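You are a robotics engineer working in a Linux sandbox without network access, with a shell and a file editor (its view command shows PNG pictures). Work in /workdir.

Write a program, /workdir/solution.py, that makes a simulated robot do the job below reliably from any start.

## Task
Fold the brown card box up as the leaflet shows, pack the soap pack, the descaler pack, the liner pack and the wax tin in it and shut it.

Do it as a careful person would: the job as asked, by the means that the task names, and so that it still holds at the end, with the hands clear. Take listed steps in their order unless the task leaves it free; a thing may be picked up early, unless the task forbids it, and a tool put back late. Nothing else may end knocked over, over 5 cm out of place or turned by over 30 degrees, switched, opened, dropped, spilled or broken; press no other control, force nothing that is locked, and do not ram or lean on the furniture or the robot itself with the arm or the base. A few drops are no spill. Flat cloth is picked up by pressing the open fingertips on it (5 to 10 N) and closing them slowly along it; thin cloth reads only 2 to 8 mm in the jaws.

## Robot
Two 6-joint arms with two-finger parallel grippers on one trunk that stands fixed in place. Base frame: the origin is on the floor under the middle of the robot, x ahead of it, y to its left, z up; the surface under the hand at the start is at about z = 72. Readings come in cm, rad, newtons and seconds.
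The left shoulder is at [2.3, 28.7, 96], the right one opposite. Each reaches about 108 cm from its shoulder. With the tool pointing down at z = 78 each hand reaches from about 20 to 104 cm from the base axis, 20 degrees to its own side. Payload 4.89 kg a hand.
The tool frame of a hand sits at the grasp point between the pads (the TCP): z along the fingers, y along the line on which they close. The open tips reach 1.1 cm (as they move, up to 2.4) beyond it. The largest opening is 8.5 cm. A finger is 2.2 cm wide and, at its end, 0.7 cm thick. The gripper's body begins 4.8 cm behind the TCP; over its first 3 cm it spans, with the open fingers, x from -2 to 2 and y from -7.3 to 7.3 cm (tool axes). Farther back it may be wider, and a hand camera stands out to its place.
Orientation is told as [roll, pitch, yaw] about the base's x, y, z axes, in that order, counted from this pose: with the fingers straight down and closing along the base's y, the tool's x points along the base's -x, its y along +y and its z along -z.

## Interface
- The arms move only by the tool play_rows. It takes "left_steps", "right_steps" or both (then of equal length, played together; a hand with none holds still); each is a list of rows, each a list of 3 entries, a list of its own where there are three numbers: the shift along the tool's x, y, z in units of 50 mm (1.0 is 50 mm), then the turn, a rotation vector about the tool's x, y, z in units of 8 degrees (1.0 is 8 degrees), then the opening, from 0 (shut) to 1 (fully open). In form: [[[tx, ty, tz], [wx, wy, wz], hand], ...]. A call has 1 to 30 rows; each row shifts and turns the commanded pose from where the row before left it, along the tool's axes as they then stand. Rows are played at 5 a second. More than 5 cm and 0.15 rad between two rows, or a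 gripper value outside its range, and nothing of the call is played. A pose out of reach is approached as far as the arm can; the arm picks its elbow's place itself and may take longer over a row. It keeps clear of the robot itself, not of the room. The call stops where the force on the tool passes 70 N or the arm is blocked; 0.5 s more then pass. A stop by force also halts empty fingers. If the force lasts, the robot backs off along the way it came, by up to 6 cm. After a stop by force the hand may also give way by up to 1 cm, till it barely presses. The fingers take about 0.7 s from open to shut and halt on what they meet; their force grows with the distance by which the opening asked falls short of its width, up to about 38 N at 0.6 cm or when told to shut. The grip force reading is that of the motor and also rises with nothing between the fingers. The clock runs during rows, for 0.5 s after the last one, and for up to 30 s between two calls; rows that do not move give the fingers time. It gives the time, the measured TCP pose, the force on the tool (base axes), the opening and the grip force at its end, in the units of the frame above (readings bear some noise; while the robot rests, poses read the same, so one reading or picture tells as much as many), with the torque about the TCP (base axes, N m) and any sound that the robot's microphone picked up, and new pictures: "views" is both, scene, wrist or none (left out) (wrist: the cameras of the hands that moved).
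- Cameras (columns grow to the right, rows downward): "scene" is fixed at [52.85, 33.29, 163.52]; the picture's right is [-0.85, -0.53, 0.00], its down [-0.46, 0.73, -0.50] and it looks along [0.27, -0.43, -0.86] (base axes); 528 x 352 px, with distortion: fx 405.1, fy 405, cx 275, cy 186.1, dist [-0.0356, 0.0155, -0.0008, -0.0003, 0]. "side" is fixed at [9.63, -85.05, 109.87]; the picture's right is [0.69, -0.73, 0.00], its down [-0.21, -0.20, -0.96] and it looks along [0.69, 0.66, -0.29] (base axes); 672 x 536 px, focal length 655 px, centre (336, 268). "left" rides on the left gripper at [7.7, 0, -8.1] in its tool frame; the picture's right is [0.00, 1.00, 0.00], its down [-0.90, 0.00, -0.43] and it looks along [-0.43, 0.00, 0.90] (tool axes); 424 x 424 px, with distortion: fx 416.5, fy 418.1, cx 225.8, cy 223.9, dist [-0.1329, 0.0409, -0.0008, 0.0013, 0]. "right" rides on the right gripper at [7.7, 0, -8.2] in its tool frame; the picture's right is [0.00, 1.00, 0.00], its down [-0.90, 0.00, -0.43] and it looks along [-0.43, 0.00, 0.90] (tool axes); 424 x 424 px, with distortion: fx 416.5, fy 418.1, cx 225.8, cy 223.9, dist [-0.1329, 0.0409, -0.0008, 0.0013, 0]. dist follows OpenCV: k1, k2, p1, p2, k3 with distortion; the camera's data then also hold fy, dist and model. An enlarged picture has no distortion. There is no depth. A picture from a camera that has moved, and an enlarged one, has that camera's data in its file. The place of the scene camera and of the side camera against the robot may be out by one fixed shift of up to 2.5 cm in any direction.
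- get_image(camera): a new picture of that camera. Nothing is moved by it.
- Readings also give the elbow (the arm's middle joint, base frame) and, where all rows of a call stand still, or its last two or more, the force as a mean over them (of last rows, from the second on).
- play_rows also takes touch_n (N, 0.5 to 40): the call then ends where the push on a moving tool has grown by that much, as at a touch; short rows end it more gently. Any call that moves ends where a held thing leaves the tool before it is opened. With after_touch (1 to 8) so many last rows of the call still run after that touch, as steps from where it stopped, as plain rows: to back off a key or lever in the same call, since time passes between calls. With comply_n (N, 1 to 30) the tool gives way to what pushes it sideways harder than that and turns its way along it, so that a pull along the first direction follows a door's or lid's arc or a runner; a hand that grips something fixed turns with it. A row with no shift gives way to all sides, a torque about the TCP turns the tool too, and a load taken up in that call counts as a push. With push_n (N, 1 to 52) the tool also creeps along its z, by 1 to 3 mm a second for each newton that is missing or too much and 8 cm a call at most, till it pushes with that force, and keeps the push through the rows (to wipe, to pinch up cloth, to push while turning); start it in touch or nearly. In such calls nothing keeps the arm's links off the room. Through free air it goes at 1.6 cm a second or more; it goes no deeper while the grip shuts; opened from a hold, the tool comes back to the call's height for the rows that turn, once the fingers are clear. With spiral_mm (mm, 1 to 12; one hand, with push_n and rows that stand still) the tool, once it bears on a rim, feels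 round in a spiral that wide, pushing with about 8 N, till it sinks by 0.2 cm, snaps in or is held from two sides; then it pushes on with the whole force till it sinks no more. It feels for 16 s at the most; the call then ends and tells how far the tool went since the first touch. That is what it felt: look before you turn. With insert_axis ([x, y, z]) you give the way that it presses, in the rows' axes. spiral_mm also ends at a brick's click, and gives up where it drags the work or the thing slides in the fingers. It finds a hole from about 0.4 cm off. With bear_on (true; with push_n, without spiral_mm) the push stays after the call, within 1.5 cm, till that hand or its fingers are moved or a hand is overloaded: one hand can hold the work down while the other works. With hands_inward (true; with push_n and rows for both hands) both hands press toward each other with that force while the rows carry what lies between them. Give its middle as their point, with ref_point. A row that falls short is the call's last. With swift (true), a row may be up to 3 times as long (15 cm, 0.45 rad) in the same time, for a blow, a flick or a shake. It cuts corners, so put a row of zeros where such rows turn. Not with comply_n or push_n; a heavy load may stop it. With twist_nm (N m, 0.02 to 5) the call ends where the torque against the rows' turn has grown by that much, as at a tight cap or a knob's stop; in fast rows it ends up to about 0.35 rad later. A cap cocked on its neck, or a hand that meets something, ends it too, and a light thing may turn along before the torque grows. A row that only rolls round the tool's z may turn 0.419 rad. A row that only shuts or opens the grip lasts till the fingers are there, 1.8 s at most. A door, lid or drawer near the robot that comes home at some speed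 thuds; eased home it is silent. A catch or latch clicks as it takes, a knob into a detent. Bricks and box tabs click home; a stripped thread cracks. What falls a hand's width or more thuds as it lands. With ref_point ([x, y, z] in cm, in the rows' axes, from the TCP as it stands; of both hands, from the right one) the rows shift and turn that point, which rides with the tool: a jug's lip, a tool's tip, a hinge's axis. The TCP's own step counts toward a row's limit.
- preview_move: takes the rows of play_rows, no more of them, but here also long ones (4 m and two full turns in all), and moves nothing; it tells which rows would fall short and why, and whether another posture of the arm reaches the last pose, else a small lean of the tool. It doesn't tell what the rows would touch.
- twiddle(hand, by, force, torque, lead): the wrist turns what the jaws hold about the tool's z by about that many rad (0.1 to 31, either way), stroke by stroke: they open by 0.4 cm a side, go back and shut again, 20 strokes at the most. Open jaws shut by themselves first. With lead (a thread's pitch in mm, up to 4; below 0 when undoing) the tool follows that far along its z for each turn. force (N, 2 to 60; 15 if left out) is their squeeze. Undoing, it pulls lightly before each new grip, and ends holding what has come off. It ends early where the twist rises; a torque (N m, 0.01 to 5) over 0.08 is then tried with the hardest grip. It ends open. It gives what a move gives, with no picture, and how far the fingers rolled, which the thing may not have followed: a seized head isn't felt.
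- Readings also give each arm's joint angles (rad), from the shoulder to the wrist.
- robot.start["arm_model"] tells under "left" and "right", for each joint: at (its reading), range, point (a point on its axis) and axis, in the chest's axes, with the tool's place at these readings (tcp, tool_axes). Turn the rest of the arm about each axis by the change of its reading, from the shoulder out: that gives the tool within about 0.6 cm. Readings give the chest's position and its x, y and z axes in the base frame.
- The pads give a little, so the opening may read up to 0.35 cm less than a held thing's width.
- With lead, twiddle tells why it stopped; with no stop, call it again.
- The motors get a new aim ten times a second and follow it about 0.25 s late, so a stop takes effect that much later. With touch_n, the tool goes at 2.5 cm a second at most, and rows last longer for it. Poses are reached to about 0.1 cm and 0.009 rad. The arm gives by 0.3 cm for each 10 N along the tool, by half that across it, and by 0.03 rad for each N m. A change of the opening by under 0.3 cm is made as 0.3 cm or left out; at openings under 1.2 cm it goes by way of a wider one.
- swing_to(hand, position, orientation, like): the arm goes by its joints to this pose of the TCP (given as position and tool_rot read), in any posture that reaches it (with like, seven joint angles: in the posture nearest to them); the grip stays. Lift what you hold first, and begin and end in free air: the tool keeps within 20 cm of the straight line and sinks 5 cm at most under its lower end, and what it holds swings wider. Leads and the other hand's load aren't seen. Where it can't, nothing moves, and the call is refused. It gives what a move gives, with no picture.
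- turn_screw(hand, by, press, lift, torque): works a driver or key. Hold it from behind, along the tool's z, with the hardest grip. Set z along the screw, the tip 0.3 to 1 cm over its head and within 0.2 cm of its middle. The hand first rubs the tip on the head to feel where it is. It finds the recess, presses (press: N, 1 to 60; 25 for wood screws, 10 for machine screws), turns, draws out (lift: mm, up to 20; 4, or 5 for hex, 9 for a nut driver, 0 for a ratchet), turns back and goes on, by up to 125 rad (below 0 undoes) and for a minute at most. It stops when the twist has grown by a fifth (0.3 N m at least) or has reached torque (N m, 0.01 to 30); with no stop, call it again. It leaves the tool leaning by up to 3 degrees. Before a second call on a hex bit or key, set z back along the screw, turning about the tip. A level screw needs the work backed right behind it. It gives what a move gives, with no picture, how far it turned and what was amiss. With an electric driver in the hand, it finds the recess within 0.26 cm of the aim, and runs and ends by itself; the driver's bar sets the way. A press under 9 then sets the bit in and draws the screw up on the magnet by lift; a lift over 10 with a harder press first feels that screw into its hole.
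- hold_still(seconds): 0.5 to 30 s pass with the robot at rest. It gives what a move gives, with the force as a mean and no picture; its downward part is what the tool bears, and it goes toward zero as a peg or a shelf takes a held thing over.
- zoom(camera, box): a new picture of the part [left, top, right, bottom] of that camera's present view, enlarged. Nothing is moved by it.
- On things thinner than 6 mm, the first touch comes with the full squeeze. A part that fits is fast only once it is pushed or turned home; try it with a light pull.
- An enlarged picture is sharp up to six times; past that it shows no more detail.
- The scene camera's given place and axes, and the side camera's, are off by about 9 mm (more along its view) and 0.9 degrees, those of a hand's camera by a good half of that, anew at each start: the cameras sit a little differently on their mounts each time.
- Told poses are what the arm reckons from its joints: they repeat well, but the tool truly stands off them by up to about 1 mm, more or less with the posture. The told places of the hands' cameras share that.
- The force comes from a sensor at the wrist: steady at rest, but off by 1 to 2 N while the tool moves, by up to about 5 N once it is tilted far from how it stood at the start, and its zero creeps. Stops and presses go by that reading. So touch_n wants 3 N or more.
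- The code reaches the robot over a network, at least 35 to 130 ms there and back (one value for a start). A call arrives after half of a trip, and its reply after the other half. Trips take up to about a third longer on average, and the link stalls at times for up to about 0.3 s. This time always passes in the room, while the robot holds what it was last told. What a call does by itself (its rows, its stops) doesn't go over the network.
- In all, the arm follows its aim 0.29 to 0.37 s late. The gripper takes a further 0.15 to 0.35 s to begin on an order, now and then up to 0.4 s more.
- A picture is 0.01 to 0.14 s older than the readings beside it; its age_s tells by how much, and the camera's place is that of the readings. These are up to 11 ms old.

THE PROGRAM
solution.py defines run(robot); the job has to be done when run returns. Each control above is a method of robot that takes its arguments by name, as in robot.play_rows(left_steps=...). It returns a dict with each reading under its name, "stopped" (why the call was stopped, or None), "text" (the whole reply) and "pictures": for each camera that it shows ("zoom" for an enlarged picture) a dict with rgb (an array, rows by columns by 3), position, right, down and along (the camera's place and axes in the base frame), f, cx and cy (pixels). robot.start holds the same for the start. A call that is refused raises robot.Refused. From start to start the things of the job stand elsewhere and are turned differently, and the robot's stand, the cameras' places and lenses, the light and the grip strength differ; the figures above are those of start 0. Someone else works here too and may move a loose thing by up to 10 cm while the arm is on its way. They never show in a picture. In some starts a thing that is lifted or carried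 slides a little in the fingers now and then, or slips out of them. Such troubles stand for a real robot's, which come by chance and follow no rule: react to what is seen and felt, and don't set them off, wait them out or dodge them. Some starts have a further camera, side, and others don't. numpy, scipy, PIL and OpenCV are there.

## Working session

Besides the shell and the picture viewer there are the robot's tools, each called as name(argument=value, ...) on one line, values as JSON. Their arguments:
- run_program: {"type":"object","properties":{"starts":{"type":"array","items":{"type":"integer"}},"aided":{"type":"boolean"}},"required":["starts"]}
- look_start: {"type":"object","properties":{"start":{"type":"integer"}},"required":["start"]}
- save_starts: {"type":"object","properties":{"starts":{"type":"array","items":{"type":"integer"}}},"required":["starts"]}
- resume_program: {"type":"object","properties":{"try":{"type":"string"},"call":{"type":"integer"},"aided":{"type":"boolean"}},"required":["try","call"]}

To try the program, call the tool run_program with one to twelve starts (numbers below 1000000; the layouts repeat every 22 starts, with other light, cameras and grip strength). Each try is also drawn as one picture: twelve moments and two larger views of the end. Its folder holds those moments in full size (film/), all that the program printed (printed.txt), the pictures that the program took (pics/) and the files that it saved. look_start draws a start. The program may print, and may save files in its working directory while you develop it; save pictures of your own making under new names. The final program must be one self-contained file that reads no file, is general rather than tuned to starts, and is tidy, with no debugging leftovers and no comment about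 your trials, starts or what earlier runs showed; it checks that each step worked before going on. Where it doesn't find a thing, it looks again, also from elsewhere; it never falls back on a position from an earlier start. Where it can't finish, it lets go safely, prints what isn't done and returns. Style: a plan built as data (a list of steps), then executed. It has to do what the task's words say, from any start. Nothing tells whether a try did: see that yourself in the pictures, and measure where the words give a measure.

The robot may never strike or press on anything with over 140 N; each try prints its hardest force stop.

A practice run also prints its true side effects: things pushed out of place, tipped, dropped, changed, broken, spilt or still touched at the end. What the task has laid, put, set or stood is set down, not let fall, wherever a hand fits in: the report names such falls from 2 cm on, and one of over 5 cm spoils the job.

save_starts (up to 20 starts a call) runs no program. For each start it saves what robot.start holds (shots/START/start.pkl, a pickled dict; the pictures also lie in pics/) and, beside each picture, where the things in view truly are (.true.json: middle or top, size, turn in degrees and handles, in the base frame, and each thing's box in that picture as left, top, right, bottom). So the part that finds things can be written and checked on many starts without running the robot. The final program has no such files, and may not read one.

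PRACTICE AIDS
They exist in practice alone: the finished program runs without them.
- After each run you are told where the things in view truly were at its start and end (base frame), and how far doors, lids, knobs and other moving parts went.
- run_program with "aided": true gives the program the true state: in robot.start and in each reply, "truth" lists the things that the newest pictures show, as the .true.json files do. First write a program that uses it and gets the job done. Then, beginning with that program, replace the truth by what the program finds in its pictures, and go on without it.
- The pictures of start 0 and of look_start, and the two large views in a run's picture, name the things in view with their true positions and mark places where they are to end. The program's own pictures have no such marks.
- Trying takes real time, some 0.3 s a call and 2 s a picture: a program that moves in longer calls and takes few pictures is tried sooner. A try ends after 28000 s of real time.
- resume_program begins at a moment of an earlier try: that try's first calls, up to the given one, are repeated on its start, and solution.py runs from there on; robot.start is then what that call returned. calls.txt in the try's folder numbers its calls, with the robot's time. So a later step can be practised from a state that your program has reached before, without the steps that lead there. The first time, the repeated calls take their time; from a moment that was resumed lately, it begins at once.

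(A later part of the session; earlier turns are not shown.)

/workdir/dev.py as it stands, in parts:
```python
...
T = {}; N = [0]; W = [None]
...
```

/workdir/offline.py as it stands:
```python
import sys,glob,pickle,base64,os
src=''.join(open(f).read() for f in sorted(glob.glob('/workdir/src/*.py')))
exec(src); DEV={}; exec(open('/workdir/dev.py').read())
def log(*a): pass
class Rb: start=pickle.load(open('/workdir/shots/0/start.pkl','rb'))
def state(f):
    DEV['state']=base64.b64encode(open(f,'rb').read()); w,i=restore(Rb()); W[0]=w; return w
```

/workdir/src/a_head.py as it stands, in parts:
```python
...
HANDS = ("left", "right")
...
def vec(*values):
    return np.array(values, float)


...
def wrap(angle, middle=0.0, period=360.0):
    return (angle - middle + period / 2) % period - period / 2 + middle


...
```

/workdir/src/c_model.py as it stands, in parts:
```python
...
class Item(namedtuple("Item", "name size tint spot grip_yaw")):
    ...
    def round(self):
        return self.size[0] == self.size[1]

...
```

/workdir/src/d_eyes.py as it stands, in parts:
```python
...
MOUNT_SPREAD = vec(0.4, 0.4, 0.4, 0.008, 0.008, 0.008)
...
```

```bash
cd /workdir && sed -n '/== fold the lid.s right wing/,$p' runs/045_start15/log.txt | cut -c1-260 | grep -v '^   fit' | head -40; echo; sed -n '/== fold the lid.s right wing/,/== fold the lid.s left/p' runs/045_start3/log.txt | cut -c1-260 | grep -v '^   fit'; echo;  sed -n '/== fold the lid.s right wing/,/== fold the lid.s flap/p' runs/045_start0/log.txt | cut -c1-260 | grep -v '^   fit'
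```

```text
== fold the lid's right wing up
166 t=425 25rows |l [-4.02 22.75  1.76] F[0 0 0] g=0.0/26  
167 image {'camera': 'right'}
168 t=428 11rows |l [-4.03 22.81  0.43] F[ 4 -6 28] g=0.0/26  
169 t=430 5rows |l [-4.04 22.82  0.42] F[ 7 -9 38] g=0.0/25  
170 t=434 14rows |l [-4.05 22.82  0.42] F[ 7 -9 38] g=0.0/26 |r [13.72 22.79  0.95] F[0 0 0] g=0.0/30  
171 t=435 3rows |l [-4.05 22.82  0.42] F[ 7 -8 38] g=0.0/25 |r [13.53 22.79 -0.02] F[ 2 -1  7] g=0.0/29  
172 t=437 8rows |l [-4.13 22.87  0.56] F[ 1 -2  4] g=0.0/26 |r [12.74 22.83  0.  ] F[0 0 3] g=0.0/29  ['stops so far: 1, the hardest at 70 N', 'stopped in row 4 (right hand): the force on the tool passed its limit at 70 N (the readings are from after the stop)
173 t=440 11rows |l [-4.06 18.85  5.99] F[0 0 0] g=0.0/26 |r [12.75 22.81  0.  ] F[1 1 3] g=0.0/29  ['stops so far: 1, the hardest at 70 N']
174 t=443 11rows |l [-4.06 18.87  6.04] F[ 0 -1  0] g=0.0/26 |r [12.77 22.84  6.94] F[0 0 0] g=0.0/29  ['stops so far: 1, the hardest at 70 N']
175 t=449 24rows  ['stops so far: 1, the hardest at 70 N']
176 image {'camera': 'left'}
177 image {'camera': 'right'}
  [177] seen err=(0.13,-0.08,-0.5)
178 t=455 26rows |l [-4.07 22.74  1.74] F[ 0 -1  0] g=0.0/28  ['stops so far: 1, the hardest at 70 N']
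179 image {'camera': 'right'}
180 t=458 11rows |l [-4.09 22.76  0.42] F[ 4 -4 26] g=0.0/28  ['stops so far: 1, the hardest at 70 N']
181 t=460 5rows |l [-4.1  22.76  0.41] F[ 7 -8 38] g=0.0/29  ['stops so far: 1, the hardest at 70 N']
182 t=464 13rows |l [-4.11 22.77  0.41] F[  7 -10  39] g=0.0/29 |r [13.92 22.79  1.14] F[0 0 0] g=0.0/29  ['stops so far: 1, the hardest at 70 N']
183 t=466 4rows |l [-4.1  22.77  0.41] F[  6 -10  38] g=0.0/29 |r [13.6  22.85 -0.03] F[10 -5 42] g=0.0/29  ['stops so far: 1, the hardest at 70 N']
184 t=467 8rows |l [-4.14 22.8   0.54] F[ 1 -1  4] g=0.0/29 |r [12.81 22.82  0.  ] F[ 2 -1  5] g=0.0/29  ['stops so far: 2, the hardest at 70 N', 'stopped in row 5 (right hand): the force on the tool passed its limit at 70 N (the readings are from after the st
185 t=470 11rows |l [-4.1  18.8   5.99] F[0 0 0] g=0.0/29 |r [12.81 22.82  0.  ] F[2 0 5] g=0.0/29  ['stops so far: 2, the hardest at 70 N']
186 t=473 11rows |l [-4.07 18.8   6.04] F[0 0 0] g=0.0/29 |r [12.8  22.82  6.92] F[0 0 0] g=0.0/29  ['stops so far: 2, the hardest at 70 N']

== fold the lid's right wing up
166 t=432 27rows |l [-4.05 23.05  2.11] F[0 0 0] g=0.0/20  
167 image {'camera': 'right'}
168 t=435 12rows |l [-4.02 22.95  0.43] F[ 4 -4 26] g=0.0/20  
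169 t=436 5rows |l [-4.04 22.97  0.43] F[ 10 -12  37] g=0.0/20  
170 t=438 4rows |l [-4.03 22.97  0.44] F[ 9 -9 40] g=0.0/20  
171 t=442 13rows |l [-4.04 22.98  0.43] F[ 9 -9 40] g=0.0/20 |r [13.81 22.88  0.93] F[0 0 0] g=0.0/19  
172 t=443 3rows |l [-4.04 22.98  0.43] F[ 8 -9 40] g=0.0/20 |r [13.56 22.87 -0.02] F[ 1 -1  4] g=0.0/18  
173 t=444 8rows |l [-4.09 23.04  0.53] F[ 1 -2  4] g=0.0/20 |r [13.18 22.86 -0.02] F[ 1 -1  3] g=0.0/19  ['stops so far: 1, the hardest at 70 N', 'stopped in row 3 (right hand): the force on the tool passed its limit at 70 N (the readings are from after the st
174 t=447 11rows |l [-4.09 18.96  5.97] F[-1  0 -1] g=0.0/20 |r [13.19 22.86 -0.02] F[1 0 2] g=0.0/19  ['stops so far: 1, the hardest at 70 N']
175 t=451 11rows |l [-4.1  18.98  6.  ] F[ 0  0 -1] g=0.0/20 |r [13.24 22.85  7.02] F[ 0  0 -1] g=0.0/19  ['stops so far: 1, the hardest at 70 N']
176 t=457 24rows  ['stops so far: 1, the hardest at 70 N']
177 image {'camera': 'left'}
178 image {'camera': 'right'}
  [178] seen err=(0.04,-0.11,0.4)
179 t=463 27rows |l [-4.03 22.74  1.84] F[ 0 -1  0] g=0.0/20  ['stops so far: 1, the hardest at 70 N']
180 image {'camera': 'right'}
181 t=466 11rows |l [-4.09 22.83  0.41] F[ 6 -8 25] g=0.0/20  ['stops so far: 1, the hardest at 70 N']
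182 t=468 6rows |l [-4.13 22.89  0.41] F[  9 -12  38] g=0.0/20  ['stops so far: 1, the hardest at 70 N']
183 t=472 13rows |l [-4.14 22.93  0.41] F[  9 -11  38] g=0.0/20 |r [13.82 22.69  1.  ] F[-1  0  0] g=0.0/19  ['stops so far: 1, the hardest at 70 N']
184 t=473 3rows |l [-4.15 22.93  0.41] F[  8 -10  38] g=0.0/20 |r [13.68 22.73 -0.02] F[ 2 -1  5] g=0.0/19  ['stops so far: 1, the hardest at 70 N']
185 t=476 8rows |l [-4.15 22.93  0.42] F[-4 -3 35] g=0.0/20 |r [12.61 22.74 -0.02] F[22  1 11] g=0.0/19  ['stops so far: 1, the hardest at 70 N']
186 t=479 13rows |l [-4.33 22.96  0.42] F[ 1 -5 36] g=0.0/20 |r [10.33 22.73  3.46] F[15  0 16] g=0.0/19 rw=61 ['stops so far: 1, the hardest at 70 N']
187 t=481 7rows |l [-4.33 22.96  0.42] F[ 2 -6 37] g=0.0/20 |r [13.64 22.73  0.94] F[0 0 0] g=0.0/19 rw=28 ['stops so far: 1, the hardest at 70 N']
188 t=486 19rows |l [-4.51 22.96  0.43] F[-2 -3 36] g=0.0/20 |r [ 5.98 22.75  1.27] F[1 0 5] g=0.0/20 rw=155 ['stops so far: 1, the hardest at 70 N']
189 t=492 26rows |l [-4.5  22.97  0.43] F[-3 -2 35] g=0.0/20 |r [ 5.77 22.73  0.51] F[ 3 -2 24] g=0.0/15 rw=172 ['stops so far: 1, the hardest at 70 N']
190 t=494 10rows |l [-4.51 22.97  0.43] F[-3 -3 36] g=0.0/20 |r [ 9.64 22.75 11.98] F[ 0  0 -1] g=0.0/20 rw=100 ['stops so far: 1, the hardest at 70 N']
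191 t=502 29rows  ['stops so far: 1, the hardest at 70 N']
192 image {'camera': 'left'}
193 image {'camera': 'right'}
  [193] seen err=(-0.08,-0.11,0.1) rw=100/115
== fold the lid's left wing up

== fold the lid's right wing up
158 t=419 27rows |l [-4.08 22.76  1.79] F[1 1 2] g=0.0/23  
159 image {'camera': 'right'}
160 t=422 11rows |l [-4.16 22.88  0.36] F[ 7 -8 25] g=0.0/23  
161 t=424 5rows |l [-4.25 22.95  0.38] F[ 10 -11  38] g=0.0/22  
162 t=425 4rows |l [-4.28 22.98  0.37] F[ 11 -13  41] g=0.0/22  
163 t=430 13rows |l [-4.31 23.03  0.35] F[ 10 -10  40] g=0.0/23 |r [13.62 22.88  0.9 ] F[-1  0  0] g=0.0/31  
164 t=431 3rows |l [-4.31 23.04  0.35] F[  9 -10  40] g=0.0/22 |r [13.58 22.82 -0.02] F[ 1 -1  3] g=0.0/31  
165 t=433 8rows |l [-4.31 23.03  0.38] F[-5  1 37] g=0.0/22 |r [12.41 22.79  0.  ] F[17  0  7] g=0.0/30  
166 t=435 7rows |l [-4.31 23.03  0.38] F[-9  4 37] g=0.0/22 |r [12.37 22.79  0.  ] F[21  1  9] g=0.0/30  
167 t=439 13rows |l [-4.43 23.06  0.37] F[ 3 -4 39] g=0.0/22 |r [10.08 22.81  3.5 ] F[13  2 14] g=0.0/31 rw=62 
168 t=441 7rows |l [-4.42 23.06  0.37] F[ 4 -5 40] g=0.0/22 |r [13.58 22.78  1.05] F[1 0 0] g=0.0/31 rw=28 
169 t=446 19rows |l [-4.5  23.09  0.37] F[ 2 -3 39] g=0.0/22 |r [ 5.9  22.83  1.42] F[1 0 6] g=0.0/31 rw=152 
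170 t=451 26rows |l [-4.5  23.09  0.37] F[ 1 -2 38] g=0.0/22 |r [ 5.7  22.82  0.55] F[ 3 -1 22] g=0.0/27 rw=172 
171 t=454 10rows |l [-4.49 23.1   0.38] F[ 2 -4 39] g=0.0/22 |r [ 9.56 22.8  12.03] F[ 1  0 -1] g=0.0/30 rw=100 
172 t=462 29rows  
173 image {'camera': 'left'}
174 image {'camera': 'right'}
  [174] seen err=(-0.16,-0.05,0.4) rw=100/109
== fold the lid's left wing up
175 t=468 25rows |l [ 4.   22.81  1.8 ] F[1 0 2] g=0.0/30  
176 image {'camera': 'right'}
177 t=471 11rows |l [ 3.93 22.79  0.36] F[ 6 -7 28] g=0.0/29  
178 t=473 5rows |l [ 3.92 22.79  0.35] F[  9 -10  39] g=0.0/29  
179 t=477 14rows |l [ 3.91 22.8   0.35] F[  9 -10  39] g=0.0/29 |r [-13.84  22.82   1.12] F[0 1 0] g=0.0/27  
180 t=479 3rows |l [ 3.92 22.8   0.35] F[  8 -10  39] g=0.0/29 |r [-13.65  22.85   0.04] F[ 0 -1  1] g=0.0/27  
181 t=481 8rows |l [ 3.91 22.81  0.35] F[ 18 -13  41] g=0.0/29 |r [-12.83  22.87   0.3 ] F[-21  -1   0] g=0.0/27 lw=4 
182 t=484 13rows |l [ 3.91 22.81  0.35] F[ 8 -9 39] g=0.0/29 |r [-10.36  22.85   3.78] F[-9  0 10] g=0.0/27 lw=68 
183 t=487 7rows |l [ 3.91 22.82  0.35] F[ 8 -9 39] g=0.0/29 |r [-13.7   22.89   1.2 ] F[0 0 0] g=0.0/27 lw=32 
184 t=491 19rows |l [ 3.91 22.82  0.35] F[ 8 -9 39] g=0.0/29 |r [-6.14 22.85  1.44] F[0 1 5] g=0.0/27 lw=156 
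185 t=497 26rows |l [ 3.89 22.83  0.36] F[ 7 -8 38] g=0.0/29 |r [-5.98 22.88  0.59] F[ 4 -2 20] g=0.0/28 lw=172 
186 t=500 10rows |l [ 3.9  22.83  0.36] F[ 8 -9 39] g=0.0/30 |r [-9.65 22.83 12.18] F[ 0 -1  0] g=0.0/27 lw=100 
187 t=508 30rows  
188 t=509 3rows  
189 image {'camera': 'left'}
190 image {'camera': 'right'}
  [190] seen err=(-0.16,-0.06,0.4) lw=100/115
== fold the lid's flap up
```

```bash
cd /workdir && for s in 14 17 1; do echo "=== $s"; sed -n '/== fold the lid.s right wing/,$p' runs/045_start$s/log.txt | cut -c1-420 | grep -v '^   fit' | head -8; done; ls runs/045_start15/film; head -c 1500 runs/045_start15/calls.txt
```

```text
=== 14
== fold the lid's right wing up
239 t=582 27rows |l [-3.56 22.08 12.9 ] F[0 1 1] g=0.0/31  ['stops so far: 1, the hardest at 70 N']
240 t=586 11rows |l [-3.52 18.12 18.64] F[-1  1  0] g=0.0/31  ['stops so far: 1, the hardest at 70 N']
241 t=591 22rows  ['stops so far: 1, the hardest at 70 N']
242 image {'camera': 'left'}
243 image {'camera': 'right'}
  [243] seen err=(0.17,-0.23,-0.7)
244 t=596 27rows |l [-3.5  21.98 12.79] F[0 1 1] g=0.0/30  ['stops so far: 1, the hardest at 70 N']
=== 17
== fold the lid's right wing up
186 t=492 27rows |l [-3.07 21.78 12.71] F[0 0 0] g=0.0/16  
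187 t=495 11rows |l [-3.08 17.85 18.63] F[0 0 1] g=0.0/16  
188 t=500 22rows  
189 image {'camera': 'left'}
190 image {'camera': 'right'}
  [190] seen err=(-0.09,-0.17,1.0)
191 t=505 21rows |r [-19.01  -9.63   5.24] F[0 0 0] g=6.66/0  
=== 1
== fold the lid's right wing up
196 t=517 27rows |l [-3.79 22.53  1.88] F[0 2 0] g=0.0/26  
197 image {'camera': 'right'}
198 t=519 12rows |l [-3.78 22.54  1.49] F[0 0 0] g=0.0/26  
199 t=522 11rows |l [-3.82 18.66  7.26] F[0 0 0] g=0.0/26  
200 t=528 27rows  
201 image {'camera': 'left'}
202 image {'camera': 'right'}
00_0s.png
01_26s.png
02_47s.png
03_76s.png
04_98s.png
05_133s.png
06_168s.png
07_218s.png
08_260s.png
09_323s.png
10_387s.png
11_473s.png
1 3.0 s play_rows
2 3.0 s get_image
3 3.0 s get_image
4 5.4 s play_rows
5 5.4 s get_image
6 5.5 s get_image
7 9.2 s play_rows
8 9.3 s get_image
9 9.4 s get_image
10 11.7 s play_rows
11 11.8 s get_image
12 11.8 s get_image
13 17.1 s play_rows
14 17.2 s get_image
15 21.6 s play_rows
16 21.6 s get_image
17 25.9 s play_rows
18 26.0 s get_image
19 34.0 s play_rows
20 34.0 s get_image
21 36.5 s play_rows
22 39.6 s play_rows
23 40.5 s play_rows
24 44.6 s play_rows
25 44.6 s get_image
26 47.5 s play_rows
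27 50.8 s play_rows
28 53.7 s play_rows
29 53.7 s get_image
30 60.1 s play_rows
31 60.2 s get_image
32 63.1 s play_rows
33 64.8 s play_rows
34 68.4 s play_rows
35 69.9 s play_rows
36 72.2 s play_rows
37 75.7 s play_rows
38 78.0 s play_rows
39 82.9 s play_rows
40 85.4 s play_rows
41 93.0 s play_rows
42 94.3 s play_rows
43 94.3 s get_image
44 94.4 s get_image
45 98.4 s play_rows
46 98.5 s get_image
47 102.0 s play_rows
48 104.9 s play_rows
49 110.2 s play_rows
50 116.9 s play_rows
51 117.8 s play_rows
52 120.8 s play_rows
53 124.0 s play_rows
54 124.0 s get_image
55 128.3 s play_rows
56 128.4 s get_image
57 132.7 s play_rows
58 132.8 s get_image
59 138.5 s play_rows
60 138.6 s get_image
61 142.9 s play_rows
62 142.9 s get_image
63 147.3 s play_rows
64 147.3 s get_image
65 154.7 s play_rows
66 154.7 s get_image
67 157.6 s play_rows
68 161.7 s play_rows
69 168.4 s play_rows
70 169.3 s play_rows
71 173.2 s play_rows
72 178.4 s play_rows
73 178.4 s get_image
74 178.5 s get_image
75 182.4 s
```

```bash
cd /workdir && for s in 14 17 1 2 5 9 20 8; do echo "=== $s"; cat runs/045_start$s/printed.txt | cut -c1-330 | grep -v '^\[' ; done
```

```text
=== 14
  [18] survey err=(-0.05,-0.12,-0.5)
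  home [ 56.4 -22. ] edge 25.7 wax  err=[ 0.1 -0.2  0. ] at [32.   5.   0.9] desc err=[ 0.2 -0.1 -0.4] at [28.3 -5.   0.9] soap err=[ 0.1 -0.3 -0.2] at [42.8  7.9  1. ] line err=[ 0.2 -0.2  0.5] at [22.5  2.   1. ]
  [23] take wax  err=[ 0.1 -0.2  0. ] at [31.9  5.2  3.9] left tilt 0 w 5.4
  [29] located wax  err=[-0.  -0.2  0. ] at [36.   1.6  0.9]
  [34] take line err=[0.1 0.  0.1] at [22.3  2.1  4. ] left tilt 0 w 4.4
bring the box to where both hands reach it: stopped in row 9 (left hand): the held thing left the tool; the commanded pose is now the measured one
  [41] seen err=(-0.06,-0.16,-0.4)
  [57] located line err=[ 0.  -0.1 -0.3] at [25.  12.9  1. ]
  [62] take line err=[ 0.1 -0.   0.3] at [24.9 13.1  4. ] left tilt 0 w 4.4
  [68] located line err=[ 0.  -0.1  0.8] at [28.9 28.9  1. ]
  [85] seen err=(-0.07,-0.14,-0.2) ls=58/56
  [105] seen err=(0.09,-0.20,-0.7)
  [110] take desc err=[-0.  -0.1 -0.7] at [-18.2 -10.2   3.9] left tilt 0 w 4.2
  [116] located desc err=[ 0.  -0.2 -0.4] at [22.  -9.8  0.9]
  [131] seen err=(0.08,-0.23,-0.6) rs=83/82 rbe=-34/-33 rfe=-34/-34
  [141] seen err=(0.08,-0.23,-0.5) ls=82/81 lbe=-32/-35 lfe=-32/-34
  [153] seen err=(0.12,-0.22,-0.5) rbe=73/83 lbe=73/91
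  [166] seen err=(0.02,-0.23,-0.5) rs=79/78 rfe=74/85 ls=78/77 lfe=74/81
  [181] seen err=(0.08,-0.20,-0.4) fw=5/0 iw=79/82
raise the front wall and lock it over the ears: stopped in row 9 (left hand): the force on the tool passed its limit at 70 N (the readings are from after the stop); the commanded pose is now the measured one
  [197] seen err=(0.14,-0.20,-0.3) fw=53/0 wt=11/0 rs=83/82 rfe=82/87 ls=82/82 lfe=82/84
  [226] seen err=(0.14,-0.27,-0.2) fw=89/93 wt=91/82 iw=88/98 rs=89/88 rbe=73/89 rfe=90/90 ls=89/90 lfe=90/87
  [238] seen err=(0.18,-0.24,-0.7) rbe=92/97 lbe=93/96
fold the lid's right wing up: left hand out of reach, approached as far as the arm can
  [243] seen err=(0.17,-0.23,-0.7)
fold the lid's right wing up: left hand out of reach, approached as far as the arm can
GAVE UP
end 245 calls 2322 s sim 598.9
=== 17
  [18] survey err=(0.22,-0.07,0.1)
  home [ 66.4 -14. ] edge 50.7 wax  err=[ 0.4 -0.1  0. ] at [28.9  6.3  0.9] desc err=[ 0.3 -0.1 -0. ] at [19.5  8.5  0.9] soap err=[ 0.4 -0.1 -0.8] at [ 27.6 -10.    1. ] line err=[ 0.5 -0.1  0.8] at [27.  -1.6  1. ]
  [23] take wax  err=[0.3 0.2 0. ] at [28.8  6.3  3.9] right tilt 0 w 5.4
  [29] located wax  err=[0.4 0.1 0. ] at [34.8  4.6  0.9]
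  [34] take desc err=[0.1 0.2 0.2] at [19.5  8.4  3.9] right tilt 0 w 4.2
  [40] located desc err=[ 0.3 -0.2  0.2] at [-20.   -9.2   0.9]
  [57] seen err=(0.22,-0.13,0.3) ls=60/57
  [77] seen err=(0.10,-0.03,1.2)
  [94] seen err=(0.06,-0.15,0.9) rs=84/84 rbe=-34/-36 rfe=-34/-36
  [104] seen err=(0.04,-0.13,0.9) ls=83/81 lbe=-33/-31 lfe=-33/-32
  [116] seen err=(0.04,-0.14,1.0) rbe=73/85 lbe=75/91
  [128] seen err=(0.00,-0.08,1.0) rs=79/79 rfe=75/82 ls=80/78 lfe=74/90
  [142] seen err=(-0.11,-0.13,1.6) fw=4/0 iw=79/82
  [173] seen err=(-0.07,-0.10,0.8) fw=89/92 wt=86/81 iw=93/98 rs=89/91 rfe=90/86 ls=89/86 lfe=90/91
  [185] seen err=(-0.09,-0.14,1.0) rbe=92/96 lbe=93/98
fold the lid's right wing up: left hand out of reach, approached as far as the arm can
  [190] seen err=(-0.09,-0.17,1.0)
  [195] take line err=[ 0.1 -0.1 -0.2] at [-19.1  -9.8   4. ] right tilt 0 w 4.4
  [201] located line err=[ 0.4 -0.2  1.5] at [-19.7   5.7   1. ]
fold the lid's right wing up: left hand out of reach, approached as far as the arm can
GAVE UP
end 204 calls 1979 s sim 539.3
=== 1
  [18] survey err=(-0.08,-0.18,-0.4)
  home [ 65.4 -14. ] edge 49.7 wax  err=[ 0.  -0.2  0. ] at [ 30.5 -22.7   0.9] desc err=[ 0.1 -0.2  0.6] at [ 20.2 -19.1   0.9] soap err=[-0.  -0.1  0. ] at [ 11.7 -43.7   1. ] line err=[ 0.1 -0.1 -0.6] at [  4.5 -31.8   1. ]
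  [23] take wax  err=[-0.1  0.   0. ] at [ 30.5 -22.7   3.9] left tilt 0 w 5.4
  [29] located wax  err=[-0.1 -0.   0. ] at [ 38.1 -25.6   0.9]
  [34] take desc err=[0.  0.2 0.3] at [ 20.1 -19.1   3.9] left tilt 0 w 4.2
  [40] located desc err=[-0.1 -0.   0.1] at [ 14.7 -23.8   0.9]
  [47] seen err=(-0.04,-0.22,0.3)
  [63] seen err=(-0.07,-0.22,0.4) ls=59/58
  [82] seen err=(0.06,-0.18,-1.8)
  [87] take desc err=[-0.1  0.2  0.1] at [-12.5 -19.5   3.9] left tilt 0 w 4.2
  [93] located desc err=[ 0.1 -0.  -1.2] at [-15.  -19.1   0.9]
  [107] seen err=(0.12,-0.12,-1.2) rs=84/84 rbe=-35/-35 rfe=-35/-35
  [117] seen err=(0.11,-0.11,-1.2) ls=83/82 lbe=-32/-34 lfe=-32/-33
  [129] seen err=(0.19,-0.10,-1.2) rbe=75/95 lbe=73/88
  [141] seen err=(0.11,-0.10,-1.2) rs=81/80 rfe=74/87 ls=78/77 lfe=75/81
  [155] seen err=(0.21,-0.17,-1.2) fw=3/0 iw=77/79
  [183] seen err=(0.17,-0.12,-0.9) fw=89/92 wt=91/81 iw=88/98 rs=90/88 rfe=90/86 ls=90/90 lfe=90/88
  [195] seen err=(0.19,-0.15,-1.3) rbe=93/96 lbe=93/96
fold the lid's right wing up: left hand out of reach, approached as far as the arm can
  [202] seen err=(0.15,-0.11,-1.3)
fold the lid's right wing up: left hand out of reach, approached as far as the arm can
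GAVE UP
end 204 calls 1965 s sim 536.9
=== 2
  [18] survey err=(0.09,0.01,-0.5)
  home [ 65.4 -12. ] edge 49.7 wax  err=[ 0.2 -0.   0. ] at [20.  24.7  0.9] desc err=[ 0.2 -0.   0.2] at [11.  38.2  0.9] soap err=[ 0.1  0.  -0.6] at [26.7 33.8  1. ] line err=[ 0.2 -0.   0.1] at [24.1 11.6  1. ]
  [23] take wax  err=[0. 0. 0.] at [20.  24.7  3.9] right tilt 20 w 5.4
  [29] located wax  err=[0.1 0.1 0. ] at [-12.8  41.8   0.9]
  [45] seen err=(0.01,0.10,0.3) rs=59/59
  [65] seen err=(0.04,-0.01,0.5)
  [76] seen err=(-0.08,-0.00,0.5) rs=84/83 rbe=-35/-36 rfe=-35/-36
  [90] seen err=(-0.01,-0.00,0.5) ls=83/82 lbe=-33/-35 lfe=-33/-34
  [102] seen err=(-0.04,-0.04,0.6) rbe=75/78 lbe=74/87
  [114] seen err=(-0.02,-0.03,0.5) rs=80/79 rbe=75/85 rfe=76/84 ls=79/78 lfe=76/84
  [129] seen err=(-0.09,0.01,0.9) iw=77/80
  [152] seen err=(0.02,-0.00,0.2) fw=90/91 wt=79/82 iw=100/98 rs=89/88 rbe=75/91 rfe=90/86 ls=89/88 lfe=90/88
  [164] seen err=(0.05,0.04,0.2) rbe=93/98 lbe=93/98
  [183] seen err=(-0.08,-0.09,0.0) rw=100/114
  [198] seen err=(-0.03,0.00,-0.0) lw=100/107
  [212] seen err=(-0.02,-0.05,-0.1) flap=49/50 rbe=93/103
  [217] take wax  err=[0.2 0.  0. ] at [  7.8 -27.4   3.9] right tilt 0 w 5.4
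  [223] located wax  err=[0.2 0.1 0. ] at [3.4 3.8 1.2]
  [226] seen err=(-0.01,-0.06,-0.1)
  [231] take desc err=[ 0.1 -0.   0.4] at [-16.2 -25.7   3.9] left tilt 0 w 4.2
  [249] located desc err=[ 1.4 -0.   1.5] at [-3.2  3.4  1.2]
pack the descaler pack: the descaler pack does not lie in the box
  [252] seen err=(-0.02,-0.07,-0.0) lbe=93/103
  [252] take desc err=[ 1.4 -0.   1.5] at [-3.2  3.4  1.2] False
  [252] take desc err=[ 1.4 -0.   1.5] at [-3.2  3.4  1.2] False
  [252] take desc err=[ 1.4 -0.   1.5] at [-3.2  3.4  1.2] False
pack the descaler pack: no hand reaches the descaler pack
GAVE UP
end 252 calls 2611 s sim 665.1
=== 5
  [18] survey err=(0.05,-0.07,0.4)
  home [55.4 -4. ] edge 39.7 wax  err=[0.2 0.  0. ] at [ 18.6 -23.1   0.9] desc err=[0.1 0.  0.4] at [ 11.5 -48.6   0.9] soap err=[0.1 0.1 0.2] at [  5.4 -29.7   1. ] line err=[ 0.3 -0.1  0.2] at [ -7.7 -39.5   1. ]
  [23] take wax  err=[-0.  -0.1  0. ] at [ 18.5 -23.3   3.9] left tilt 0 w 5.4
  [29] located wax  err=[ 0.1 -0.   0. ] at [ 17.7 -26.8   0.9]
  [42] seen err=(0.07,-0.08,-0.3) rs=58/55
  [61] seen err=(-0.06,-0.09,0.0)
  [73] seen err=(0.04,-0.07,0.1) rs=84/83 rbe=-34/-36 rfe=-34/-35
  [89] seen err=(0.00,-0.10,0.1) ls=83/82 lbe=-33/-34 lfe=-33/-33
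  [101] seen err=(0.04,-0.08,0.2) rbe=74/79 lbe=74/78
  [114] seen err=(0.03,-0.11,0.2) rs=80/79 rfe=76/82 ls=79/78 lfe=74/83
  [128] seen err=(-0.09,-0.04,0.7) fw=4/0 iw=78/82 lbe=74/84
  [157] seen err=(-0.01,-0.06,0.3) fw=90/93 wt=83/81 iw=96/98 rs=89/89 rbe=74/85 rfe=90/87 ls=89/87 lfe=90/91
  [169] seen err=(-0.02,-0.10,0.2) rbe=92/96 lbe=93/98
  [186] seen err=(-0.02,-0.18,0.1) rw=100/99
  [202] seen err=(0.06,-0.17,0.1) lw=100/99
  [216] seen err=(-0.01,-0.17,0.1) flap=46/47
  [221] take wax  err=[0.2 0.  0. ] at [-11.2 -24.7   3.9] left tilt 0 w 5.4
  [227] located wax  err=[ 0.3 -0.2  0. ] at [2.9 3.9 1.2]
  [230] seen err=(-0.03,-0.20,0.1)
  [235] take desc err=[ 0.  -0.   0.4] at [-23.8 -43.5   3.9] left tilt 0 w 4.2
pack the descaler pack: the descaler pack is not seen
  [256] seen err=(-0.03,-0.18,0.2)
  [256] take desc err=[-0.   0.1  0.1] at [-3.4  3.6  1.2] False
  [256] take desc err=[-0.   0.1  0.1] at [-3.4  3.6  1.2] False
  [256] take desc err=[-0.   0.1  0.1] at [-3.4  3.6  1.2] False
pack the descaler pack: no hand reaches the descaler pack
GAVE UP
end 256 calls 2465 s sim 641.7
=== 9
  [18] survey err=(0.14,-0.03,-0.3)
  home [ 55.9 -12. ] edge 35.7 wax  err=[0.3 0.  0. ] at [-32.6   0.8   0.9] desc err=[ 0.1  0.  -0.4] at [-55.8 -23.3   0.9] soap err=[ 0.3 -0.1  1.2] at [-42.8 -18.    1. ] line err=[0.2 0.  0.3] at [-25.4 -18.6   1. ]
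  [23] take line err=[ 0.  -0.2  0.1] at [-25.4 -18.7   4. ] left tilt 0 w 4.4
  [29] located line err=[ 0.2 -0.2 -0.1] at [-30.5 -15.5   1. ]
  [44] seen err=(0.22,-0.02,-0.2) rs=59/56
  [64] seen err=(-0.61,-0.05,5.4)
  [74] seen err=(-0.46,-0.22,3.4) rs=81/86 rbe=-26/-36 rfe=-26/-29
raise the left side: the box has moved
  [80] seen err=(-0.48,-0.18,3.6)
raise the left side: the box has moved
GAVE UP
end 83 calls 769 s sim 203.0
=== 20
  [18] survey err=(-0.09,0.09,-0.1)
  home [ 65.4 -10. ] edge 49.7 wax  err=[0.  0.1 0. ] at [-37.5 -24.8   0.9] desc err=[-0.   0.1 -0.7] at [-38.9  -3.9   0.9] soap err=[-0.1  0.1 -0.2] at [-27.7 -15.2   1. ] line err=[ 0.1  0.1 -0.2] at [-13.9 -21.2   1. ]
  [23] take line err=[0. 0. 0.] at [-13.9 -21.2   4. ] right tilt 0 w 4.4
  [29] located line err=[ 0.   0.1 -0.2] at [-28.8 -24.3   1. ]
  [45] seen err=(-0.08,0.13,0.1) rs=59/55
  [64] seen err=(-0.25,0.04,1.6)
  [75] seen err=(-0.32,0.01,1.4) rs=83/83 rbe=-31/-34 rfe=-31/-34
raise the left side: the finger does not catch the panel's edge
  [89] seen err=(-0.29,0.00,1.4)
  [105] seen err=(-0.32,-0.02,1.4) ls=83/81 lbe=-33/-32 lfe=-33/-34
  [117] seen err=(-0.29,0.10,1.5) rbe=75/81 lbe=74/84
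  [129] seen err=(-0.28,0.09,1.5) rs=78/77 rfe=76/76 lfe=75/83
  [143] seen err=(-0.33,0.12,1.0) iw=77/81
  [166] seen err=(-0.34,0.03,0.9) fw=90/91 wt=79/81 iw=100/98 rs=89/89 rfe=90/84 ls=89/86 lfe=90/90
  [178] seen err=(-0.35,0.07,1.0) rbe=93/98 lbe=93/98
  [194] seen err=(-0.34,0.08,0.8) rw=100/107
  [209] seen err=(-0.32,0.03,0.7) lw=100/98
  [223] seen err=(-0.31,-0.07,0.7) flap=49/52 lbe=93/103
  [228] take wax  err=[ 0.2 -0.1  0. ] at [-19.5 -26.5   3.9] left tilt 0 w 5.4
pack the wax tin: stopped in row 9 (left hand): the held thing left the tool; the commanded pose is now the measured one
  [235] seen err=(-0.25,-0.10,1.5)
  [240] take soap err=[-0.1  0.   0.4] at [-18.8 -13.1   4. ] right tilt 20 w 4.5
  [246] located soap err=[0.1 0.  1.8] at [-21.3 -16.5   1. ]
pack the wax tin: the wax tin is not seen
GAVE UP
end 262 calls 2734 s sim 691.7
=== 8
  [18] survey err=(0.09,-0.10,-0.0)
  home [ 65.4 -14. ] edge 49.7 wax  err=[0.2 0.  0. ] at [-27.4 -21.    0.9] desc err=[ 0.1 -0.1  0.2] at [-10.3 -50.3   0.9] soap err=[ 0.  -0.  -0.6] at [-16.7 -27.3   1. ] line err=[0.1 0.  0. ] at [-19. -38.   1.]
  [34] seen err=(0.06,-0.09,0.3) rs=58/56
  [53] seen err=(-0.14,-0.07,1.6)
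  [65] seen err=(-0.15,-0.08,1.5) rs=84/84 rbe=-35/-36 rfe=-35/-38
  [79] seen err=(-0.22,-0.08,1.5) ls=83/80 lbe=-32/-31 lfe=-32/-33
  [91] seen err=(-0.22,-0.08,1.5) rbe=74/80 lbe=74/81
  [103] seen err=(-0.19,-0.12,1.5) rs=79/78 rfe=76/81 ls=80/78 lfe=73/89
  [118] seen err=(-0.31,-0.03,1.0) fw=3/0 iw=77/83 rfe=76/87
  [147] seen err=(-0.26,-0.12,1.0) fw=89/93 wt=84/81 iw=95/98 rs=89/90 rfe=90/87 ls=89/85 lfe=90/94
  [160] seen err=(-0.29,-0.03,1.0) rbe=93/97 lbe=93/98
  [177] seen err=(-0.33,-0.05,1.9) rw=100/108
  [193] seen err=(-0.29,-0.17,1.8) lw=100/98
  [208] seen err=(-0.28,-0.23,1.8) flap=47/49 lbe=93/104
  [213] take wax  err=[0.3 0.  0. ] at [-33.6 -15.8   3.9] left tilt 32 w 5.4
  [219] located wax  err=[ 0.1 -0.1  0. ] at [-13.6 -24.7   0.9]
  [224] take wax  err=[ 0.3 -0.   0. ] at [-13.6 -24.5   3.9] left tilt 0 w 5.4
  [230] located wax  err=[ 0.4 -0.1  0. ] at [3.  3.6 1.2]
  [233] seen err=(-0.25,-0.19,1.8)
  [239] take desc err=[-0.1  0.3  1.2] at [-13.5 -43.5   3.9] left tilt 0 w 4.2
  [245] located desc err=[ 1.2 -0.2  0.2] at [-3.5  3.3  1.2]
pack the descaler pack: the descaler pack does not lie in the box
  [248] seen err=(-0.28,-0.23,1.8) rw=100/114
  [248] take desc err=[ 1.2 -0.2  0.2] at [-3.5  3.2  1.2] False
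  [248] take desc err=[ 1.2 -0.2  0.2] at [-3.5  3.2  1.2] False
  [248] take desc err=[ 1.2 -0.2  0.2] at [-3.5  3.2  1.2] False
pack the descaler pack: no hand reaches the descaler pack
GAVE UP
end 248 calls 2488 s sim 656.4
```

```bash
cd /workdir && for s in 9 8 1 17 0; do echo "=== $s"; sed -n '/== bring the box/,/== raise the right/p' runs/045_start$s/log.txt | cut -c1-260 | awk '/seen err/{n++} {a[NR]=$0} END{for(i=NR-29;i<=NR;i++) print a[i]}' | grep -v image; done
```

```text
=== 9
   fit box 0.93 {'x': 0.08, 'y': -0.02, 'yaw': 0.1}
   fit box 0.94 {'x': 0.0, 'y': 0.03, 'yaw': -0.02, 'rs': -1.09}
  [44] seen err=(0.22,-0.02,-0.2) rs=59/56
45 t=101 13rows |r [ 8.39 -0.05  8.15] F[0 0 1] g=8.0/0  
   fit box 0.88 {'x': -0.0, 'y': 0.03, 'yaw': -0.06}
47 t=105 14rows |r [ 8.37 -0.06  8.17] F[0 0 0] g=8.0/0  
48 t=108 11rows |r [ 8.36 -0.04  2.99] F[0 0 1] g=8.0/0  
49 t=112 13rows |r [ 8.27 -0.03  2.25] F[ 0 -1  4] g=0.29/28 rs=89 
50 t=119 30rows |r [  0.49 -32.04   2.2 ] F[2 1 8] g=0.33/28  
51 t=122 9rows |r [ -2.7  -32.7    2.21] F[0 3 7] g=0.33/28  
52 t=126 9rows |r [ -2.67 -32.96   9.74] F[ 0  0 -1] g=7.09/0 rs=59 
53 t=129 12rows  
55 t=133 18rows  
57 t=138 18rows  
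59 t=144 24rows  
61 t=148 18rows  
63 t=153 18rows  
   fit box 0.73 {'x': -0.72, 'y': 0.18, 'yaw': -0.14}
   fit box 0.96 {'x': -0.59, 'y': -0.03, 'yaw': 5.52, 'rs': -2.73}
  [64] seen err=(-0.61,-0.05,5.4)
== raise the right side
=== 8
32 t=74 6rows  
   fit box 0.97 {'x': 0.12, 'y': -0.01, 'yaw': 0.37}
   fit box 0.98 {'x': 0.04, 'y': 0.02, 'yaw': -0.08, 'rs': -1.4}
  [34] seen err=(0.06,-0.09,0.3) rs=58/56
35 t=79 19rows |r [ 8.38 -0.03  8.04] F[0 1 0] g=8.0/0  
   fit box 0.88 {'x': -0.04, 'y': -0.0, 'yaw': -0.1}
37 t=82 13rows |r [ 8.38 -0.04  8.05] F[0 0 0] g=8.0/0  
38 t=85 11rows |r [ 8.39 -0.04  2.88] F[ 0 -1  0] g=8.0/0  
39 t=90 13rows |r [ 8.27 -0.04  2.04] F[ 0 -1  4] g=0.29/20 rs=89 
40 t=94 15rows |r [ 18.39 -10.84   2.03] F[-2  0  6] g=0.29/20  
41 t=98 9rows |r [ 18.69 -10.87   9.57] F[ 0  0 -1] g=7.07/0 rs=58 
42 t=102 12rows  
44 t=106 18rows  
46 t=111 18rows  
48 t=116 24rows  
50 t=121 18rows  
52 t=126 18rows  
   fit box 0.68 {'x': -0.47, 'y': -0.02, 'yaw': -0.61}
   fit box 0.97 {'x': -0.07, 'y': 0.05, 'yaw': 1.23, 'rs': -3.48}
  [53] seen err=(-0.14,-0.07,1.6)
== raise the right side
=== 1
73 t=180 18rows  
75 t=185 18rows  
77 t=190 24rows  
79 t=195 18rows  
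81 t=200 18rows  
   fit box 0.72 {'x': 0.88, 'y': -0.03, 'yaw': 0.34}
   fit box 0.97 {'x': 0.07, 'y': -0.06, 'yaw': -1.11, 'ls': -2.17}
  [82] seen err=(0.06,-0.18,-1.8)
83 t=205 20rows |l [-12.55 -19.26   5.14] F[0 1 0] g=6.41/0  
   fit descaler pack 0.98 {'x': -0.01, 'y': 0.26, 'yaw': -0.98}
85 t=208 9rows |l [-12.4  -19.5    1.11] F[ 0 -1  0] g=6.41/0  
86 t=212 10rows |l [-12.4  -19.5    0.71] F[ 0 -1  0] g=4.2/7  
87 t=213 1rows |l [-12.41 -19.53   3.67] F[ 0 -1  0] g=4.2/7  
  [87] take desc err=[-0.1  0.2  0.1] at [-12.5 -19.5   3.9] left tilt 0 w 4.2
88 t=215 6rows |l [-14.34 -19.17   7.31] F[ 0 -1  0] g=4.2/6  
   fit descaler pack 0.82 {'x': -0.53, 'y': 0.03, 'yaw': -1.0, 'z': 1.03}
90 t=220 20rows |l [-14.92 -19.2    0.71] F[0 0 2] g=4.2/7  ["stopped in row 20 (left hand): the force on the tool changed by as much as was asked; the commanded pose now lies on the row's line, as far along as the tool got"]
91 t=223 11rows |l [-14.9  -19.21   7.75] F[0 0 0] g=4.84/0  
92 t=226 11rows  
   fit descaler pack 1.00 {'x': 0.02, 'y': -0.29, 'yaw': -0.63}
  [93] located desc err=[ 0.1 -0.  -1.2] at [-15.  -19.1   0.9]
== raise the right side
=== 17
   fit box 0.95 {'x': 0.1, 'y': -0.06, 'yaw': 0.23}
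   fit box 0.94 {'x': 0.01, 'y': -0.0, 'yaw': 0.01, 'ls': -0.31}
  [57] seen err=(0.22,-0.13,0.3) ls=60/57
58 t=133 14rows |r [-8.19  0.21  8.12] F[0 0 1] g=8.0/0  
   fit box 0.92 {'x': -0.02, 'y': 0.04, 'yaw': 0.02}
60 t=136 14rows |r [-8.17  0.2   8.14] F[0 1 0] g=8.0/0  
61 t=139 11rows |r [-8.45  0.01  2.99] F[0 0 0] g=8.0/0  
62 t=145 13rows |r [-8.35 -0.08  2.18] F[0 0 3] g=0.32/16 ls=89 
63 t=152 30rows |r [9.12 8.15 2.  ] F[-2 -1  3] g=0.32/16  
64 t=154 7rows |r [16.01  7.41  1.99] F[-1  1  0] g=0.32/16  
65 t=157 9rows |r [15.95  7.33  9.72] F[ 0  0 -1] g=7.01/0 ls=60 
66 t=164 30rows  
68 t=169 18rows  
70 t=173 18rows  
72 t=179 24rows  
74 t=183 18rows  
76 t=188 18rows  
   fit box 0.67 {'x': 1.04, 'y': -0.24, 'yaw': 0.69}
   fit box 0.96 {'x': -0.24, 'y': 0.11, 'yaw': 1.49, 'ls': -0.81}
  [77] seen err=(0.10,-0.03,1.2)
== raise the right side
=== 0
34 t=78 6rows  
   fit box 0.79 {'x': -0.11, 'y': -0.1, 'yaw': 0.62}
   fit box 0.97 {'x': 0.26, 'y': 0.07, 'yaw': -0.5, 'rs': -5.33}
  [36] seen err=(-0.09,-0.07,0.1) rs=57/52
37 t=82 18rows |r [8.35 0.04 8.04] F[0 0 0] g=8.0/0  
   fit box 0.80 {'x': 0.11, 'y': 0.03, 'yaw': 0.28}
39 t=86 15rows |r [8.35 0.02 8.05] F[1 0 0] g=8.0/0  
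40 t=89 11rows |r [ 8.35 -0.02  2.89] F[1 0 0] g=8.0/0  
41 t=95 13rows |r [ 8.2  -0.01  2.2 ] F[0 0 4] g=0.29/33 rs=90 
42 t=100 20rows |r [ 25.22 -14.95   2.15] F[-3  2  9] g=0.32/33  
43 t=103 9rows |r [ 25.59 -15.07   9.61] F[0 0 0] g=7.08/0 rs=57 
44 t=107 12rows  
46 t=111 18rows  
48 t=116 18rows  
50 t=122 25rows  
52 t=126 18rows  
54 t=131 18rows  
   fit box 0.73 {'x': -0.38, 'y': -0.03, 'yaw': -0.83}
   fit box 0.97 {'x': 0.04, 'y': 0.0, 'yaw': -0.12, 'rs': -4.66}
  [55] seen err=(-0.14,-0.03,0.0)
== raise the right side
```

```bash
cd /workdir && cat > /tmp/t1.py <<'E'
exec(open('/workdir/offline.py').read())
import re
for s in (0,1,2,3,5,7,8,9,14,15,17,20):
    d=f'/workdir/runs/045_start{s}'
    t=open(d+'/printed.txt').read()
    n=re.search(r'\[(\d+)\] raise the right',t).group(1)
    w0=state(d+'/state_18.pkl'); b0=dict(w0.box)
    w=state(d+f'/state_{n}.pkl'); b=T['brown card box']
    print(s,'start',round(b0['x']),round(b0['y']),round(b0['yaw']),'home',w.home.origin[:2],'true-home',np.round(vec(*b['centre'][:2])-w.home.origin[:2],2),wrap(b['yaw']-180),{k:round(T[k]['now']) for k in('left side','right side')},'mount diff',*[np.round((w.eyes.mount[h]-w0.eyes.mount[h])/MOUNT_SPREAD,1) for h in HANDS])
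E
python3 /tmp/t1.py; ls runs/045_start9/pics | head -50
```

```text
0 start 75 -31 -167 home [ 56.9 -22. ] true-home [-0.2  0. ] -1.0 {'left side': 0, 'right side': 57} mount diff [-0.8  0.4 -0.1  0.2  0.6  0.4] [-0.2  0.5 -0.1  0.3  0.2  0.2]
1 start 87 -22 165 home [ 65.4 -14. ] true-home [0.9 0.1] 1.0 {'left side': 59, 'right side': 0} mount diff [ 0.8 -0.3  0.1 -0.5 -0.9  2.5] [ 1.2  0.2  0.   0.2 -1.3  2.4]
2 start 75 -25 8 home [ 65.4 -12. ] true-home [-0.8  0.1] 0.0 {'left side': 0, 'right side': 60} mount diff [-0.6  0.1  0.1  0.2  0.7 -0.8] [-0.8  0.1  0.1 -0.   0.8 -0.9]
3 start 77 -35 77 home [ 56.9 -22. ] true-home [ 0.7 -0.1] 1.0 {'left side': 58, 'right side': 0} mount diff [ 0.2  0.1 -0.1  0.1  0.1  0. ] [-0.3 -0.2  0.  -0.2  0.2  0.1]
5 start 75 -10 164 home [55.4 -4. ] true-home [-0.3  0.1] -1.0 {'left side': 0, 'right side': 58} mount diff [-0.1  0.3  0.2  0.2  0.2 -0.6] [-0.7  0.1 -0.   0.   0.6 -0.5]
7 start 75 -21 -165 home [71.4 -8. ] true-home [-0.6  0.2] -1.0 {'left side': 0, 'right side': 58} mount diff [ 0.5 -0.1  0.1 -0.2 -0.4  1. ] [ 0.2  0.2 -0.   0.1 -0.3  0.9]
8 start 75 -22 -171 home [ 65.4 -14. ] true-home [-0.4  0.1] -1.0 {'left side': 0, 'right side': 58} mount diff [-1.3  0.1 -0.1  0.3  1.6 -2.7] [-1.5 -0.1  0.  -0.1  1.6 -2.8]
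9 start 77 -22 -103 home [ 55.9 -12. ] true-home [-0.7  0.2] 0.0 {'left side': 0, 'right side': 59} mount diff [ -3.6   0.5  -0.    0.5   4.5 -11.4] [ -5.2  -0.1   0.3  -0.4   5.7 -11.1]
14 start 61 -37 71 home [ 56.4 -22. ] true-home [ 0.5 -0.2] 1.0 {'left side': 58, 'right side': 0} mount diff [ 0.4  0.1  0.3 -0.1 -0.4  1.2] [ 0.5 -0.4  0.1 -0.3 -0.6  1. ]
15 start 82 -26 -139 home [ 55.9 -22. ] true-home [-0.7  0.5] -1.0 {'left side': 0, 'right side': 58} mount diff [-1.   0.4 -0.1  0.1  0.5  1.1] [ 0.3  0.5 -0.2  0.4 -0.4  0.9]
17 start 83 -30 86 home [ 66.4 -14. ] true-home [ 0.7 -0.1] 1.0 {'left side': 60, 'right side': 0} mount diff [-0.4 -0.5  0.  -0.1  1.1 -2.7] [-1.6 -0.8  0.3 -0.7  1.7 -2.6]
20 start 77 -27 -133 home [ 65.4 -10. ] true-home [-0.4  0.1] -1.0 {'left side': 0, 'right side': 59} mount diff [-0.9  1.3 -0.1  1.2  1.2 -2.8] [-1.6  0.1 -0.   0.1  1.6 -2.7]
000_left.json
000_left.png
000_right.json
000_right.png
000_scene.json
000_scene.png
000_side.json
000_side.png
002_left.json
002_left.png
003_right.json
003_right.png
006_left.json
006_left.png
007_right.json
007_right.png
009_left.json
009_left.png
010_right.json
010_right.png
013_left.json
013_left.png
014_right.json
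014_right.png
017_right.json
017_right.png
019_right.json
019_right.png
022_right.json
022_right.png
025_left.json
025_left.png
031_left.json
031_left.png
037_left.json
037_left.png
040_right.json
040_right.png
057_left.json
057_left.png
058_right.json
058_right.png
061_left.json
061_left.png
072_right.json
072_right.png
075_right.json
075_right.png
077_right.json
077_right.png
```

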